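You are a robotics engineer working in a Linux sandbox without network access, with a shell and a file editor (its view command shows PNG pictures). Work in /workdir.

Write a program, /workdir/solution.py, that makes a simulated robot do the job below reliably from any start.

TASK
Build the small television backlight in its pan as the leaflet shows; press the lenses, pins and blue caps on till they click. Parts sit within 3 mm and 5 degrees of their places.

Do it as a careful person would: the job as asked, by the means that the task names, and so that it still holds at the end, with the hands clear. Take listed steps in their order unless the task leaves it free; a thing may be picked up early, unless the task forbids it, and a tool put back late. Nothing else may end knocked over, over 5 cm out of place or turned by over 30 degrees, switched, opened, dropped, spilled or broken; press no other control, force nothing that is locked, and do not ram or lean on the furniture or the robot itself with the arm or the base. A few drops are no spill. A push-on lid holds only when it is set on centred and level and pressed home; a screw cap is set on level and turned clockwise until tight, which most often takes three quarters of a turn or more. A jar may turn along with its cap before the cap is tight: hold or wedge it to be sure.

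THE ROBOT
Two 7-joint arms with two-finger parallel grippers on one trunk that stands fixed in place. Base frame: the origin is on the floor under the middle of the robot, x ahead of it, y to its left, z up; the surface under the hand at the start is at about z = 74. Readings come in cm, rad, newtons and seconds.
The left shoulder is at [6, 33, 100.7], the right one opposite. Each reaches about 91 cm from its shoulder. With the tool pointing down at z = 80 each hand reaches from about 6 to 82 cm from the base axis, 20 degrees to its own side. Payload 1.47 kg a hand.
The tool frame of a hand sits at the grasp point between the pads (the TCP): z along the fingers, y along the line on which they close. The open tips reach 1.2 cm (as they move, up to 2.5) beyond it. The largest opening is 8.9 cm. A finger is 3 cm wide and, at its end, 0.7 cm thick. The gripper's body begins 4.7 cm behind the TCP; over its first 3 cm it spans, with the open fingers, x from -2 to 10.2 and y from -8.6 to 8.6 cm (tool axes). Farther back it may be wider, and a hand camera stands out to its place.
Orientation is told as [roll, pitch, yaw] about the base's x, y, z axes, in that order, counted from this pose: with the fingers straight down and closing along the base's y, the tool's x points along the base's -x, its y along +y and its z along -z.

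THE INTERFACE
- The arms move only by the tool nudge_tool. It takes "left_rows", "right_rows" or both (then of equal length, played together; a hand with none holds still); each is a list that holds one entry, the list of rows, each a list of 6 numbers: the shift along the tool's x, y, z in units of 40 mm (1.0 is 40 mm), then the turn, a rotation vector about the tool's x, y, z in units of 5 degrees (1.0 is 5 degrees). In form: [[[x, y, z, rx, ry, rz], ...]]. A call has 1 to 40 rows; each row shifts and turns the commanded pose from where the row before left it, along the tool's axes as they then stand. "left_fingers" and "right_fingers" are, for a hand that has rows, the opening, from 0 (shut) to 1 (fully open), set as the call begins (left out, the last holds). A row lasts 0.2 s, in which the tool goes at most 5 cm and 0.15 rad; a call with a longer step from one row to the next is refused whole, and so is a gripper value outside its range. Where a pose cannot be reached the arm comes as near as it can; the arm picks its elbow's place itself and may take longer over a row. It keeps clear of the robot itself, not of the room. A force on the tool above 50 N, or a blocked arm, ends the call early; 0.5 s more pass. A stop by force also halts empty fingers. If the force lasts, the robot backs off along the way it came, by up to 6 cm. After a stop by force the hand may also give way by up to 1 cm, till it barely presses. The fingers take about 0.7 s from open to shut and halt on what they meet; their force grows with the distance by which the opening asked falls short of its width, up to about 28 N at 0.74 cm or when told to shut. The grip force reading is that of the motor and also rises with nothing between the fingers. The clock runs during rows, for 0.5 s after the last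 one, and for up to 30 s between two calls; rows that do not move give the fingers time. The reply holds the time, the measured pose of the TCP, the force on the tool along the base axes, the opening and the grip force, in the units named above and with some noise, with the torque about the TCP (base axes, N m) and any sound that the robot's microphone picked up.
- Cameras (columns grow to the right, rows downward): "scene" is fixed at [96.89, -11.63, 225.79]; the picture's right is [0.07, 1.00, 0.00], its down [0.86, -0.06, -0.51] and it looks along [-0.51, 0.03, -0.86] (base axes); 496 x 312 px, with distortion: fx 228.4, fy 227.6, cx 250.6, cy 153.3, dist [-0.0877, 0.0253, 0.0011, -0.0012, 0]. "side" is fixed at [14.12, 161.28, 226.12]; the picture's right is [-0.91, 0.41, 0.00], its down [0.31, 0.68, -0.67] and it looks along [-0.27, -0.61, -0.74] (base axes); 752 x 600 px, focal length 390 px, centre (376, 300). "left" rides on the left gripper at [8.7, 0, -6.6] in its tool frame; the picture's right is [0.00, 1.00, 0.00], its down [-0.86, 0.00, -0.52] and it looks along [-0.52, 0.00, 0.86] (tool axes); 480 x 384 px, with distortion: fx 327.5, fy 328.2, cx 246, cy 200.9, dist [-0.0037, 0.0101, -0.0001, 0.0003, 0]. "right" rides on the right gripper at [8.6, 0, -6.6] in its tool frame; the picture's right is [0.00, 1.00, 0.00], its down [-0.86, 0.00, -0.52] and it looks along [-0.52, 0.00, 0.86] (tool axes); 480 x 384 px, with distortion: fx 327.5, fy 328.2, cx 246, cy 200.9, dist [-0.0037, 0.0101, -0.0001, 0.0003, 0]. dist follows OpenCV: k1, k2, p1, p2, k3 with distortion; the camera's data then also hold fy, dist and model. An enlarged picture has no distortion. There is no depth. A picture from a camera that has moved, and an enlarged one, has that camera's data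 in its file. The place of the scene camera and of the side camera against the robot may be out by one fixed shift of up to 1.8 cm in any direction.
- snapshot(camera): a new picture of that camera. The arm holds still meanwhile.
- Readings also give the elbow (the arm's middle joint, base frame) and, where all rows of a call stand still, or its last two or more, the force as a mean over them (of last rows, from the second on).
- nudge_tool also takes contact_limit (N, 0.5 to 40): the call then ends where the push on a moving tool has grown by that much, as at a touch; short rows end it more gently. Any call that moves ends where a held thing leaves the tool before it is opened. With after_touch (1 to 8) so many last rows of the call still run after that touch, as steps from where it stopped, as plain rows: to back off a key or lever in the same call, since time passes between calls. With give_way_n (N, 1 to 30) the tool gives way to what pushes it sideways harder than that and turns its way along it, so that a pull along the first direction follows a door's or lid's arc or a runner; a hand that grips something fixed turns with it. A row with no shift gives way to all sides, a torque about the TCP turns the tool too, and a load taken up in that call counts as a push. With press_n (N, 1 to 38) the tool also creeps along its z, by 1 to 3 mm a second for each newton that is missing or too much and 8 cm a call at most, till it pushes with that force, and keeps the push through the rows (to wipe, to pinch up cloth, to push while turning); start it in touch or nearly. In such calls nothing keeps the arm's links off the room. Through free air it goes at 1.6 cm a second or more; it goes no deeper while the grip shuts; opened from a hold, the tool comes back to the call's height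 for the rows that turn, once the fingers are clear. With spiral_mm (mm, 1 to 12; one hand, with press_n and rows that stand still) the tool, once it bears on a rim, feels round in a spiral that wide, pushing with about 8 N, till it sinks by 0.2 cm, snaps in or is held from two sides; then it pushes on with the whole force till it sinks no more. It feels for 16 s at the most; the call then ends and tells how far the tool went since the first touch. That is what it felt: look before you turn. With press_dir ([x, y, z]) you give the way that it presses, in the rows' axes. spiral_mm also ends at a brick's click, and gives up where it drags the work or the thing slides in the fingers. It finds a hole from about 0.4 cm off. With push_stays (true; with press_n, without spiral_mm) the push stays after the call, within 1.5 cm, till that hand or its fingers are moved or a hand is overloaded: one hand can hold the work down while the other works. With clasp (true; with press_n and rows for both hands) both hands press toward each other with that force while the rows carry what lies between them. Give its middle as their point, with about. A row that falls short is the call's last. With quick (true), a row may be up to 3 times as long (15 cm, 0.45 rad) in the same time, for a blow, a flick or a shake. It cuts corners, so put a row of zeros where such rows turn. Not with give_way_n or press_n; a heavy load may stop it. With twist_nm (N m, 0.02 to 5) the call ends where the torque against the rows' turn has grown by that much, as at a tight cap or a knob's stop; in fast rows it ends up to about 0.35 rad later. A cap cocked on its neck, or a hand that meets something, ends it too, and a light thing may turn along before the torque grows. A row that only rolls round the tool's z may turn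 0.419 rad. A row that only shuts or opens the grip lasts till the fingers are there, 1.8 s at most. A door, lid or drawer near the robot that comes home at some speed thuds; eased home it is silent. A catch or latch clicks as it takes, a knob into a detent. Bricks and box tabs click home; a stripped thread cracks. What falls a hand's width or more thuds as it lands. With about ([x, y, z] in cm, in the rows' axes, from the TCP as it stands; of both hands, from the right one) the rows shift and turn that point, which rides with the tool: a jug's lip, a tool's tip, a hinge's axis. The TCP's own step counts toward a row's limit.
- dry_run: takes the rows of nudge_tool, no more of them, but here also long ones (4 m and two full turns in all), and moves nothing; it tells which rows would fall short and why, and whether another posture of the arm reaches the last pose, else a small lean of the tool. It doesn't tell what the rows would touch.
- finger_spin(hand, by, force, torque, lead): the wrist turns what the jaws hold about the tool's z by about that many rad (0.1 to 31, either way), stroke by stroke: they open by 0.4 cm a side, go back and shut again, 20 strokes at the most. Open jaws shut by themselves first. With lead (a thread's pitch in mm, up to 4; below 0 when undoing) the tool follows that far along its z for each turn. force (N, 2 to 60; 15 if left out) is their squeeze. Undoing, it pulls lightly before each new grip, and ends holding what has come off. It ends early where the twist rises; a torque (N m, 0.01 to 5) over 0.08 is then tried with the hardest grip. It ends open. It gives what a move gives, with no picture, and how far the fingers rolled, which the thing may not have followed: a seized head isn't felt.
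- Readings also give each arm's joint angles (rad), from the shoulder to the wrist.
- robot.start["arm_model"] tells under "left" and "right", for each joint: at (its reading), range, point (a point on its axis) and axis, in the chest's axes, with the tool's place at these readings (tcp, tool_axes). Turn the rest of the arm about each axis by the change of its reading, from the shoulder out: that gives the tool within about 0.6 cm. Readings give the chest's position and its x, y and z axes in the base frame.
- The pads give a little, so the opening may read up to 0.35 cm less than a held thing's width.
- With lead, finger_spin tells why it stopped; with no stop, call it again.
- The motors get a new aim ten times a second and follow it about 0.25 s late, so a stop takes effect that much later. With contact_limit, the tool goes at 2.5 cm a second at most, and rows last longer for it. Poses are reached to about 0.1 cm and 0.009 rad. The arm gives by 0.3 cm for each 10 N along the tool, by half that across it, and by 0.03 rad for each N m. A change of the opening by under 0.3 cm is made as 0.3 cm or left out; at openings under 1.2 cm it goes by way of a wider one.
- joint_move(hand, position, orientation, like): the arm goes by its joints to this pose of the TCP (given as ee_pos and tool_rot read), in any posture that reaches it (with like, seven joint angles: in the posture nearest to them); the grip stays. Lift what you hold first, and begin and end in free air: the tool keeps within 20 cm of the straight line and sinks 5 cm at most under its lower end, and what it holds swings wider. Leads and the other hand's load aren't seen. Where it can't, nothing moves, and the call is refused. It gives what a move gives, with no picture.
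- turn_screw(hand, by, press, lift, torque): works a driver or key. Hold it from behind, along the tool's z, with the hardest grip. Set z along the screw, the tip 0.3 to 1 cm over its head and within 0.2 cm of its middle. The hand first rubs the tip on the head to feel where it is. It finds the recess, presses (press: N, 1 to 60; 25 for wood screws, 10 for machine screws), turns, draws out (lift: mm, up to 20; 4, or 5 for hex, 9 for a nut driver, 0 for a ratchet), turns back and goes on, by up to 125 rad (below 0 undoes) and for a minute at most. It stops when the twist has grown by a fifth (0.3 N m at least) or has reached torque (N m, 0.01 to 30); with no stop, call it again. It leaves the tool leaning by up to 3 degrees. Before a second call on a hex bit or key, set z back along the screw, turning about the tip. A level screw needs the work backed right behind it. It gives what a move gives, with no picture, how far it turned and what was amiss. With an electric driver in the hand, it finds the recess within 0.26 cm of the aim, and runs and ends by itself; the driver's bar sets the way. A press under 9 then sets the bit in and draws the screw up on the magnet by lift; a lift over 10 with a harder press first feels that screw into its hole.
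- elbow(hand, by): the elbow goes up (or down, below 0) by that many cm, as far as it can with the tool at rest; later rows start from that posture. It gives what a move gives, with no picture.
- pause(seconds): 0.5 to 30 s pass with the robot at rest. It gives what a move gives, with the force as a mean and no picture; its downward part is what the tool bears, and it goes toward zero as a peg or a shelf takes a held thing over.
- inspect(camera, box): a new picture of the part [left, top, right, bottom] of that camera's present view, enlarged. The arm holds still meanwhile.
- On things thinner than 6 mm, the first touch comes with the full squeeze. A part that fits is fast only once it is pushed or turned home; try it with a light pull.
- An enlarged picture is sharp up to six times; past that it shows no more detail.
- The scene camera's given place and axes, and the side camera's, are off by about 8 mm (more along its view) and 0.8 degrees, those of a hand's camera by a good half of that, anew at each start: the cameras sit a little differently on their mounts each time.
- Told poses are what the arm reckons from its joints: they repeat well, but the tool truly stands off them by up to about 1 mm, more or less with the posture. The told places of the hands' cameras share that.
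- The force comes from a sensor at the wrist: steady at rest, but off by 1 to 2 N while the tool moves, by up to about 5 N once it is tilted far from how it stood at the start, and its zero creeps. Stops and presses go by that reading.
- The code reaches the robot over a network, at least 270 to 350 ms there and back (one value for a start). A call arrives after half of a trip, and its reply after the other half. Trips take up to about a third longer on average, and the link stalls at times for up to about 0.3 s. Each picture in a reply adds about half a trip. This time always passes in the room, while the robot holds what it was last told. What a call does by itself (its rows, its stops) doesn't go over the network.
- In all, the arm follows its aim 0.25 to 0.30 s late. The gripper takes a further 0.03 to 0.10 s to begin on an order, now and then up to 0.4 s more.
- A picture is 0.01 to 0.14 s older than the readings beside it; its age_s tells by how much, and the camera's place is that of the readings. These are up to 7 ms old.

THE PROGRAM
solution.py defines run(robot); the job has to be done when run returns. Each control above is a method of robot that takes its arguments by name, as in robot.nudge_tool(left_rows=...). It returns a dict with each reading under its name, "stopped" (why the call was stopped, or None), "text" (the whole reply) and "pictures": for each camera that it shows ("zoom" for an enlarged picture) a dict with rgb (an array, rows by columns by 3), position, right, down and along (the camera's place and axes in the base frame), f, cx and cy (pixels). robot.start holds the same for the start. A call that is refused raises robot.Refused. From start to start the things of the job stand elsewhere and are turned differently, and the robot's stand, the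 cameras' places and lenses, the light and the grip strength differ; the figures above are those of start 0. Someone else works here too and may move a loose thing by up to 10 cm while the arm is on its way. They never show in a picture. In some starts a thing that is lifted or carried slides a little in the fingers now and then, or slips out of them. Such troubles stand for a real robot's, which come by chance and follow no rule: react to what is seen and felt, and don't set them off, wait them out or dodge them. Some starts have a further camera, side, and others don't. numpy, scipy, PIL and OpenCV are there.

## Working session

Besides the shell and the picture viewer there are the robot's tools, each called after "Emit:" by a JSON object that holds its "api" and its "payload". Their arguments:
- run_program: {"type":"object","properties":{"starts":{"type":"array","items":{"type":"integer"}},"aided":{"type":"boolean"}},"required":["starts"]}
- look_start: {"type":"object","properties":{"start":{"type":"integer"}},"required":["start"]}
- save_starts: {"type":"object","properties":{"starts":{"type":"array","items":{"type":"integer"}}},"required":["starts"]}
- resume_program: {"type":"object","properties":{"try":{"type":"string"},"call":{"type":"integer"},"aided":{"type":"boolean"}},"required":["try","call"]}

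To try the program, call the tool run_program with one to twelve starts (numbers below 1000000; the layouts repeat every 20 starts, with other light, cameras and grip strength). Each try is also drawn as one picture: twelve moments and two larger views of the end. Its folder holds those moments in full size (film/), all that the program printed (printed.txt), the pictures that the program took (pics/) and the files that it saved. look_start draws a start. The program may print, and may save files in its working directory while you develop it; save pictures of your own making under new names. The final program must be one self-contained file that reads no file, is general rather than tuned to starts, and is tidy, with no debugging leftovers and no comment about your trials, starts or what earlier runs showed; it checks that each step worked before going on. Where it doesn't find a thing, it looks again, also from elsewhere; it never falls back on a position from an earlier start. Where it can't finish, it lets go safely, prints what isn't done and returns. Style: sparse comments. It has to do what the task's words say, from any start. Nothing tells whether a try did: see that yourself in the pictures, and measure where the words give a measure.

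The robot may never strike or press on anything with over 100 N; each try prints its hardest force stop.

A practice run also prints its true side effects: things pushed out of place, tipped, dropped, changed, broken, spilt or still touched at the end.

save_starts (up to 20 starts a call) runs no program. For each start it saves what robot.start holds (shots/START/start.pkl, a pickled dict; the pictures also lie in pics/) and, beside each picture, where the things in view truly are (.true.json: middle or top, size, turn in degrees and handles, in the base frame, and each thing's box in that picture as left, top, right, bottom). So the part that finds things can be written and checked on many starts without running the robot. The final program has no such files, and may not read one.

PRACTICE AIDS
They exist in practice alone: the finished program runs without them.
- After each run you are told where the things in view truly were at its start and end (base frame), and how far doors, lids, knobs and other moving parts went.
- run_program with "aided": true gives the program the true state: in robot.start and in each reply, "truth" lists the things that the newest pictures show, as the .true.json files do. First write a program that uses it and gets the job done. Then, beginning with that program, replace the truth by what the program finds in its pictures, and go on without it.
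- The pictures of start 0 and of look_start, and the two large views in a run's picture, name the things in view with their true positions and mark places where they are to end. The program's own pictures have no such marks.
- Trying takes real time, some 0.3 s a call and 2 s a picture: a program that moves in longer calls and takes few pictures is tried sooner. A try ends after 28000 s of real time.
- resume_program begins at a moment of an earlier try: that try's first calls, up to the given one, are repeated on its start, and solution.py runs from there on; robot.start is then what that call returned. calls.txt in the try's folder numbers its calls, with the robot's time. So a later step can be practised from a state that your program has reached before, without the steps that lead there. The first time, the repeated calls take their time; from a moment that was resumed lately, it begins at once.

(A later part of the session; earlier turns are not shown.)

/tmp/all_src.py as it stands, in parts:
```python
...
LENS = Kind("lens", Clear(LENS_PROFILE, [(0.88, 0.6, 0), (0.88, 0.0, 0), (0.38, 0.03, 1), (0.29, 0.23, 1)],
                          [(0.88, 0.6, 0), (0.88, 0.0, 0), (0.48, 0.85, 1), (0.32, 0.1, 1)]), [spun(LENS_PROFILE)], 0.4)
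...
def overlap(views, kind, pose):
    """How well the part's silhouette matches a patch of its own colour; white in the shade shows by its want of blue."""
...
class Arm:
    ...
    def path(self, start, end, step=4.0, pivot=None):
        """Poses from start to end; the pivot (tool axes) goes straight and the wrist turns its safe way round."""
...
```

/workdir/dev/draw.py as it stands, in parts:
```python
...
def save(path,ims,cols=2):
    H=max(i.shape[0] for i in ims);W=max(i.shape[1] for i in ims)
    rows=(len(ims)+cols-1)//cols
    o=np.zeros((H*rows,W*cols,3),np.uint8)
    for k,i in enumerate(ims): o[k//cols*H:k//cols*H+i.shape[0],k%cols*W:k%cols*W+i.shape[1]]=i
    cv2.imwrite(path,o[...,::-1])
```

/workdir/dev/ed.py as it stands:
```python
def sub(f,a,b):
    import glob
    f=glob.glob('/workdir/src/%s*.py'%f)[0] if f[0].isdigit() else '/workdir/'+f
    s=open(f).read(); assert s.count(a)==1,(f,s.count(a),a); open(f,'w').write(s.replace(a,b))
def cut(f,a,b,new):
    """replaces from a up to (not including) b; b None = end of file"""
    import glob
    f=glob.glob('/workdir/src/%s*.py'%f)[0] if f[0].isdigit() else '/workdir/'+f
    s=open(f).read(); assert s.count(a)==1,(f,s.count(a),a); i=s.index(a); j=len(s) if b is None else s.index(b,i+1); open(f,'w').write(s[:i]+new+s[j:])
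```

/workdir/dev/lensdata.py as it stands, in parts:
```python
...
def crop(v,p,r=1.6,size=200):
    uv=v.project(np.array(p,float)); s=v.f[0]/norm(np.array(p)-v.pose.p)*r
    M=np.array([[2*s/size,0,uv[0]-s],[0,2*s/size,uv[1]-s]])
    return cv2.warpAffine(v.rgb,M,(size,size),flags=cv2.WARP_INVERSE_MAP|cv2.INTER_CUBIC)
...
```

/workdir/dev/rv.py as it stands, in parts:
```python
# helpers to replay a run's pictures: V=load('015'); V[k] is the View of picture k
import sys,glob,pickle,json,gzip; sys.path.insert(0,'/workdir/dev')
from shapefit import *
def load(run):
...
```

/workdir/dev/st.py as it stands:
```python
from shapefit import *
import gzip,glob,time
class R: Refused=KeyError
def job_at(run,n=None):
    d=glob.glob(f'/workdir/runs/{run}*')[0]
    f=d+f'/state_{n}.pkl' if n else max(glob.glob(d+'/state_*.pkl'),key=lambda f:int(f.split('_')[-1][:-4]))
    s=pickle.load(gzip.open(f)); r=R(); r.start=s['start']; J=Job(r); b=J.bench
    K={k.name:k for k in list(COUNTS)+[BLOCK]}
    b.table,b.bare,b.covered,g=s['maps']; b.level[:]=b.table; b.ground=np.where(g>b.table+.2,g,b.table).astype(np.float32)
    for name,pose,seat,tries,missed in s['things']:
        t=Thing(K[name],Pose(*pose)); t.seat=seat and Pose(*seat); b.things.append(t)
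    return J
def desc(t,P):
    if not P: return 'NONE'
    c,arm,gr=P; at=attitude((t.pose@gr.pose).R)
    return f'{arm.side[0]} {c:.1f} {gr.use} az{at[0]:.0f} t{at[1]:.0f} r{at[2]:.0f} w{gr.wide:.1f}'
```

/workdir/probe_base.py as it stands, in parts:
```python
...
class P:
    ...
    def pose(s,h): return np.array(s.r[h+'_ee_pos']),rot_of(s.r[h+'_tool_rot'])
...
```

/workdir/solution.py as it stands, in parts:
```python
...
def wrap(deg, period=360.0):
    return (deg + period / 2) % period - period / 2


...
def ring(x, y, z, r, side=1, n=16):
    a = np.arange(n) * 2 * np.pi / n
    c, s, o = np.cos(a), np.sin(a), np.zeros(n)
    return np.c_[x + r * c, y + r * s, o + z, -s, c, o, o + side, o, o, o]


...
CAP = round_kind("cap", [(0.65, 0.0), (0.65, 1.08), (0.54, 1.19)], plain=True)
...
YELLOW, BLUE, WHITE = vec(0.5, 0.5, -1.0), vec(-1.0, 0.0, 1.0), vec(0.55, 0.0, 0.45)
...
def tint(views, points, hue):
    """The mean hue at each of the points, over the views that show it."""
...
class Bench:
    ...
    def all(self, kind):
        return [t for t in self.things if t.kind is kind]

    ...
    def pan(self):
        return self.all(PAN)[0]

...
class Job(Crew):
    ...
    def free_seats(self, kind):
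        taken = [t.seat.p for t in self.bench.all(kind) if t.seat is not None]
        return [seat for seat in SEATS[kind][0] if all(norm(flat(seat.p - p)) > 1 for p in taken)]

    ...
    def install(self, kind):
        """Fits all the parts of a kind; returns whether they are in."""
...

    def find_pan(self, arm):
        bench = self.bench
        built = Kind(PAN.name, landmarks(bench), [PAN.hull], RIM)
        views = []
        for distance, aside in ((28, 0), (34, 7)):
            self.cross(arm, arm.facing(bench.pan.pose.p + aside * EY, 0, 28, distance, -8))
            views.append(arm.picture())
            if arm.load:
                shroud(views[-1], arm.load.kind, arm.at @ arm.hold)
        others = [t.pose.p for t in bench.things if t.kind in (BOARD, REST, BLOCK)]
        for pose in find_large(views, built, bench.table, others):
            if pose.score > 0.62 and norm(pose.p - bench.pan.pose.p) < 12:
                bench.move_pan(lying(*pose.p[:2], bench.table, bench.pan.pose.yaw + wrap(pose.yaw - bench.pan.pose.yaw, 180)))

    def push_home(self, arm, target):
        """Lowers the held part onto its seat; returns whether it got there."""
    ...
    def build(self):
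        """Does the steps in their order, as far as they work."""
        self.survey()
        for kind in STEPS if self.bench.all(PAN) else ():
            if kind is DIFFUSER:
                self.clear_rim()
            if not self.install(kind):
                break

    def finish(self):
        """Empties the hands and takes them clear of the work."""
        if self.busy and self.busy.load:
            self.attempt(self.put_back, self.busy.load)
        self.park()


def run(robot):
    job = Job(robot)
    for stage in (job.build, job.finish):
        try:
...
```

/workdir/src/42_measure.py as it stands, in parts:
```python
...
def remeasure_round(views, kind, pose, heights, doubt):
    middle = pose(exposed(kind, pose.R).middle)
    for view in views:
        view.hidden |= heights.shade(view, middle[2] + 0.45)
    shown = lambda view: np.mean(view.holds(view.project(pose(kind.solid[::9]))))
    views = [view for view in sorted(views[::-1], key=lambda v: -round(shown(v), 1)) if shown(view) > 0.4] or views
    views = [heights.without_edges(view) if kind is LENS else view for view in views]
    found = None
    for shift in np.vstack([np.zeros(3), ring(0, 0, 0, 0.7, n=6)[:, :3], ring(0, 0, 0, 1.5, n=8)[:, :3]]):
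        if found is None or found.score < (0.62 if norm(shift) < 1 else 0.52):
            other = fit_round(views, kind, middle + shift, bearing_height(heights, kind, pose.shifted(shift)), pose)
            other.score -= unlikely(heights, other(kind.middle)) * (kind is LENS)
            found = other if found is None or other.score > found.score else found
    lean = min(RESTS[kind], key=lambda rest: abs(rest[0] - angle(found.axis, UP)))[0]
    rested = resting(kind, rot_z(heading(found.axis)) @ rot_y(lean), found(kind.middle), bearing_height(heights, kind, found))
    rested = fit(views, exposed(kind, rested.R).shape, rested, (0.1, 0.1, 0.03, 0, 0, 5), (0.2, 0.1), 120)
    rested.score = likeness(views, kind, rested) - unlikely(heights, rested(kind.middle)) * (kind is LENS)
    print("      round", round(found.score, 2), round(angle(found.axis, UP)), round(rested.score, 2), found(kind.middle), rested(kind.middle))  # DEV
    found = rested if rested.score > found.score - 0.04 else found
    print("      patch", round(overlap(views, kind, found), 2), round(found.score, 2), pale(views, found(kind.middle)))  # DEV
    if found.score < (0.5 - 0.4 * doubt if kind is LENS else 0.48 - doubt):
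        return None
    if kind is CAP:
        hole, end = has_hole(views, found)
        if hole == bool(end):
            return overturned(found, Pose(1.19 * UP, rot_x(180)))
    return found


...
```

View /workdir/out/m.png

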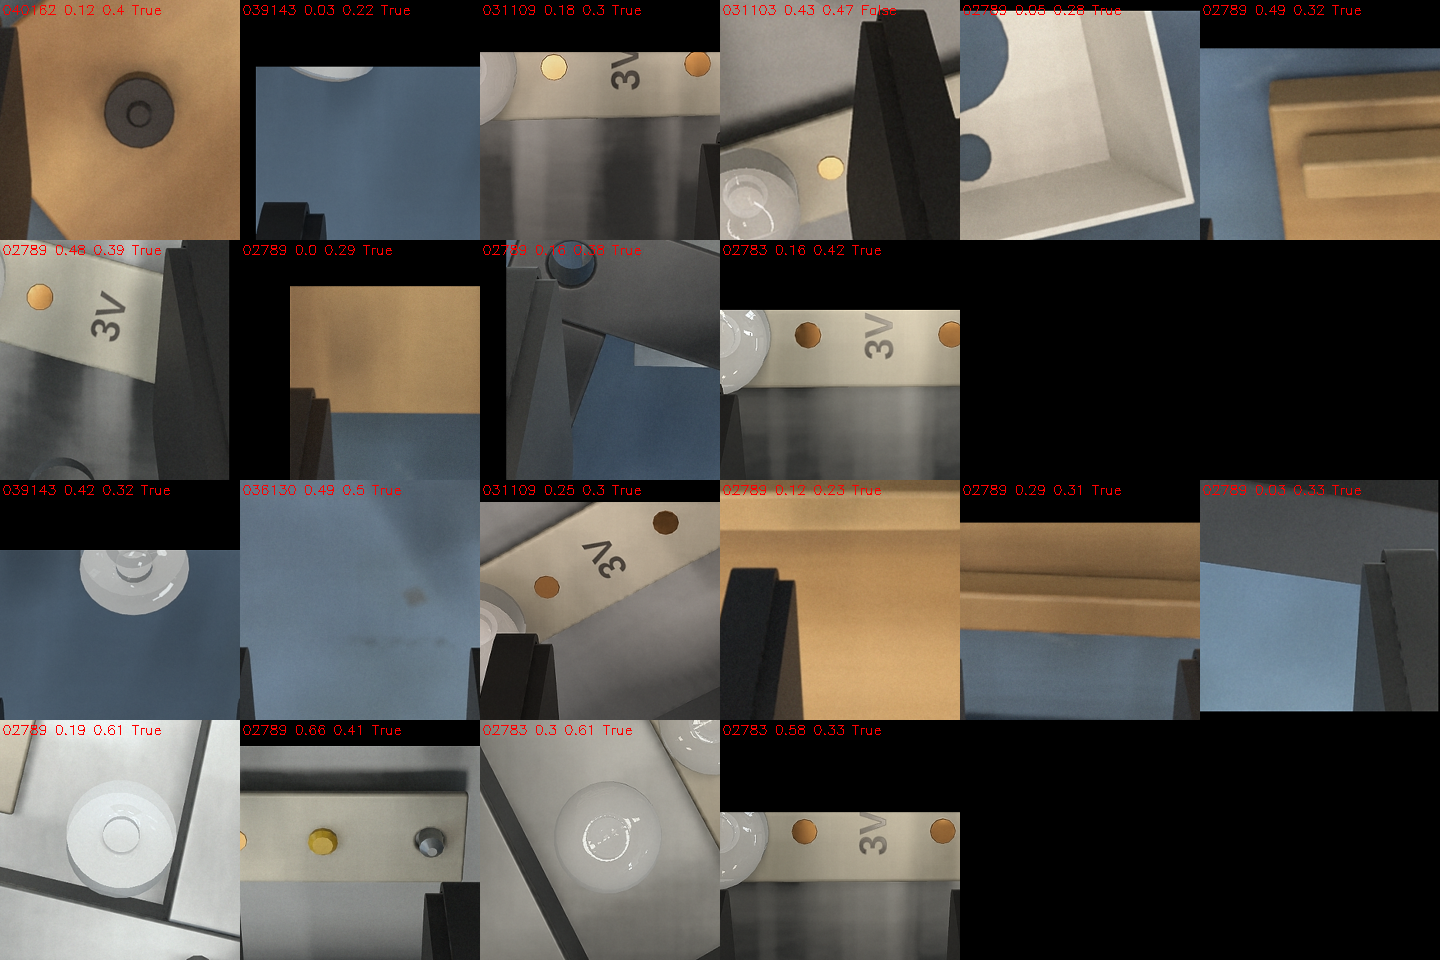

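```bash
cd /workdir && cat > /tmp/e1.py <<'E'
import sys; sys.path.insert(0,'/workdir/dev')
from ed import *
cut('42','''    print("      patch"''','''        return None''','''    least = min(0.5 - 0.4 * doubt, 0.635 - 0.3 * overlap(views, kind, found)) if kind is LENS else 0.48 - doubt
    if found.score < least:
''')
E
python3 /tmp/e1.py; cd dev; OMP_NUM_THREADS=1 python3 t_230.py | grep "^("; cd ..; ls runs/048_start222/film; python3 - <<'E'
from PIL import Image, ImageDraw
import glob
M=Image.new('RGB',(640*3,400*3))
for k,s in enumerate((222,224,226,229,231,233,235,238,239)):
    im=Image.open(f'runs/048_start{s}/film.png').convert('RGB').crop((0,600,640,1000)); ImageDraw.Draw(im).text((4,4),str(s),fill='red'); M.paste(im,(640*(k%3),400*(k//3)))
M.save('out/m.png')
E
for s in 222 224 226 229 231 233 235 238 239; do tail -3 runs/048_start$s/calls.txt | tr '\n' ' '; echo; done
```

```text
(376, 378) (array([ 70.54, -16.72,  75.31]), 90.0, -73.21776337717641, np.float64(0.45741417852874805))
(411, 413) (array([ 70.46, -16.54,  75.31]), 90.0, 106.89954973390306, np.float64(0.5801596046025994))
(411, 413, 415) (array([ 70.46, -16.53,  75.33]), 90.0, 106.54172689138828, np.float64(0.5231567015546057))
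(413, 415, 418) (array([ 70.46, -16.54,  75.36]), 90.0, 106.41790858339604, np.float64(0.5010704956748417))
00_0s.png
01_42s.png
02_87s.png
03_132s.png
04_197s.png
05_296s.png
06_365s.png
07_505s.png
08_703s.png
09_918s.png
10_1023s.png
11_1184s.png
571 1179.4 s nudge_tool 572 1182.8 s nudge_tool 573 1184.2 s nudge_tool 
612 1202.1 s nudge_tool 613 1203.7 s nudge_tool 614 1206.9 s nudge_tool 
548 1055.5 s nudge_tool 549 1058.4 s nudge_tool 550 1059.5 s nudge_tool 
578 1139.9 s nudge_tool 579 1141.7 s nudge_tool 580 1144.4 s nudge_tool 
689 1409.6 s nudge_tool 690 1411.3 s nudge_tool 691 1415.0 s nudge_tool 
532 1021.7 s nudge_tool 533 1023.4 s nudge_tool 534 1025.9 s nudge_tool 
675 1280.6 s nudge_tool 676 1282.2 s nudge_tool 677 1285.3 s nudge_tool 
601 1275.1 s nudge_tool 602 1279.9 s nudge_tool 603 1281.0 s nudge_tool 
525 1009.8 s nudge_tool 526 1011.4 s nudge_tool 527 1013.5 s nudge_tool 
```

View /workdir/out/m.png

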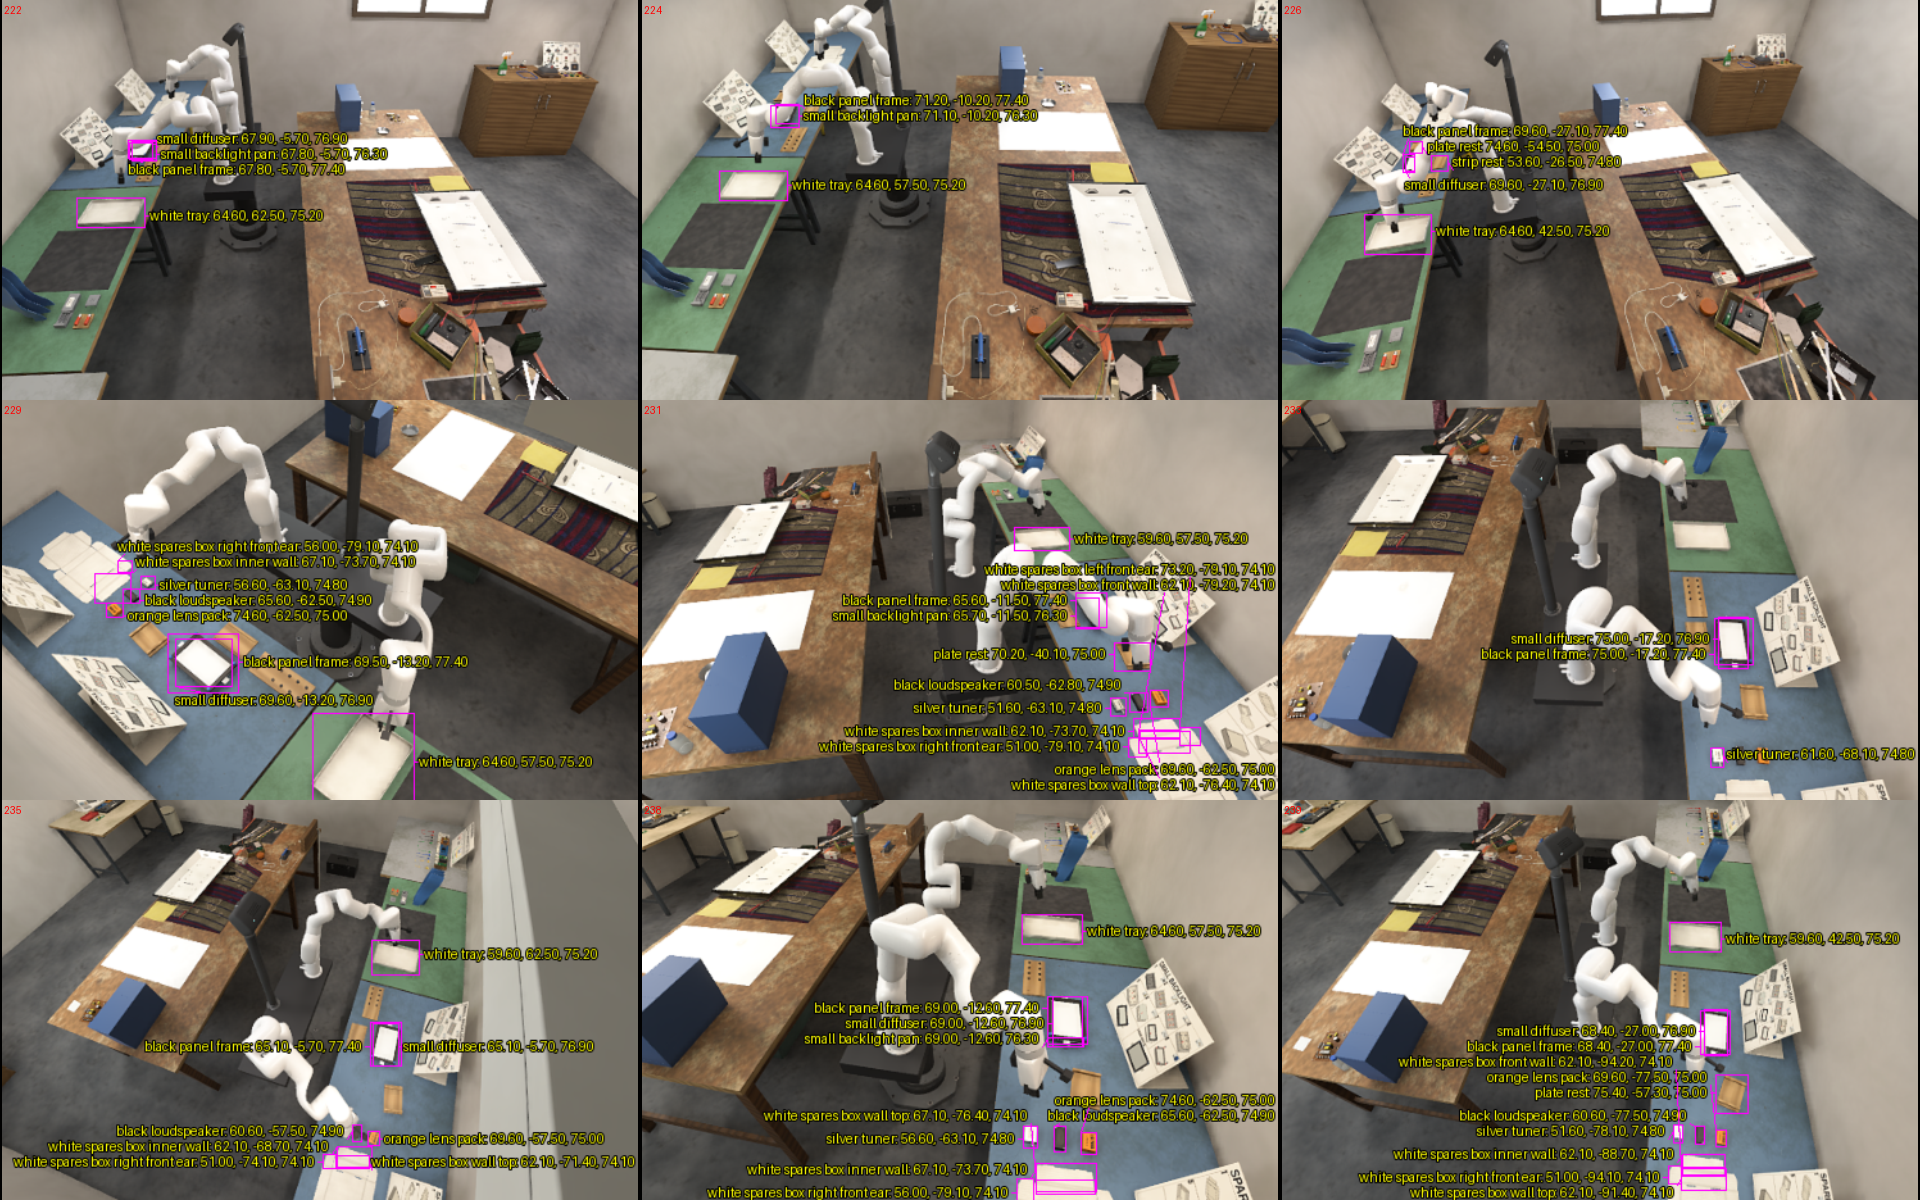

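```bash
cd /workdir && cat > /tmp/e1.py <<'E'
import sys; sys.path.insert(0,'/workdir/dev')
from ed import *
sub('44','''    def find_pan(self, arm):
        bench = self.bench
''','''    def find_pan(self, arm):
        """Places the pan afresh from above; returns the views."""
        bench = self.bench
''')
sub('44','''bench.pan.pose.yaw + wrap(pose.yaw - bench.pan.pose.yaw, 180)))
''','''bench.pan.pose.yaw + wrap(pose.yaw - bench.pan.pose.yaw, 180)))
        return views
''')
sub('44','''            if not self.install(kind):
                break

''','''            if not self.install(kind):
                break
        if not self.free_seats(CAP):
            self.review()

    def review(self):
        """A last look at the work: a cap that doesn't show on its post isn't fitted."""
        views = self.find_pan(self.busy)
        for cap in self.bench.all(CAP):
            if np.all(tint(views, cap.pose(ring(0, 0, 1.19, 0.4)[:, :3]), BLUE) < 0.25):
                cap.seat = None

''')
E
python3 /tmp/e1.py; ./tidy.sh; free -m; rm -rf /tmp/src_049; cp -r src /tmp/src_049; cp solution.py /tmp/sol_049.py; grep -n "tint(" solution.py | head -20; cat > /tmp/t_rev.py <<'E'
import sys; sys.path.insert(0,'/workdir/dev')
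from rv import *
from st import job_at
for run in ('042_start200','042_start201','042_start205','042_start212','042_start217'):
    J=job_at(run); V=load(run); vs=[V[V.n]]
    print(run,[np.nanmedian(np.r_[tint(vs,c.pose(ring(0,0,1.19,0.4)[:,:3]),BLUE)]).round(2) for c in J.bench.all(CAP)])
E
cd dev; python3 /tmp/t_rev.py 2>&1 | grep -v Warn
```

```text
2589 solution.py
unused ['_', '__call__', '__matmul__', 'run']
undefined ['Rotation', 'copy', 'cv2', 'functools', 'itertools', 'np', 'setback', 'trouble']
put_back {'thing'}
longest 161
               total        used        free      shared  buff/cache   available
Mem:            3984         381        3390          13         464        3603
Swap:              0           0           0
686:def tint(views, points, hue):
698:    yellow = tint(views, pose([(u + d, 0, 0.25) for u in (-2.7, 2.7) for d in (0, -0.7, 0.7)]), YELLOW).reshape(2, 3)
705:    bands = [tint(views, points, YELLOW) for points in rows]
710:    return np.nanmedian(tint(views, rows[0], WHITE)) > 4.9 and all(step > 0.05 or step < -0.15 for step in steps)
777:            steps = tint(near, middle, WHITE) - tint(near, sides, WHITE)
778:            cream = (steps > 0.25) & (tint(near, middle, YELLOW) > -0.1)
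859:    inside, outside = [tint(views, point + ring(0, 0, 0, r)[:, :3], WHITE) for r in (0.6, 1.25)]
1996:    inner, outer = [tint([view], pose(ring(0, 0, 1.19 * end, r)[:, :3]), vec(0.2, 0.4, 0.4)) for r in (0.17, 0.48)]
2571:            if np.all(tint(views, cap.pose(ring(0, 0, 1.19, 0.4)[:, :3]), BLUE) < 0.25):
  print(run,[np.nanmedian(np.r_[tint(vs,c.pose(ring(0,0,1.19,0.4)[:,:3]),BLUE)]).round(2) for c in J.bench.all(CAP)])
042_start200 [np.float64(nan), np.float64(-0.12), np.float64(nan), np.float64(nan)]
042_start201 [np.float64(nan), np.float64(nan), np.float64(nan), np.float64(-0.04)]
042_start205 [np.float64(nan), np.float64(-0.18), np.float64(nan), np.float64(nan)]
042_start212 [np.float64(-0.11), np.float64(0.81), np.float64(nan), np.float64(nan)]
042_start217 [np.float64(-0.14), np.float64(nan), np.float64(nan), np.float64(nan)]
```

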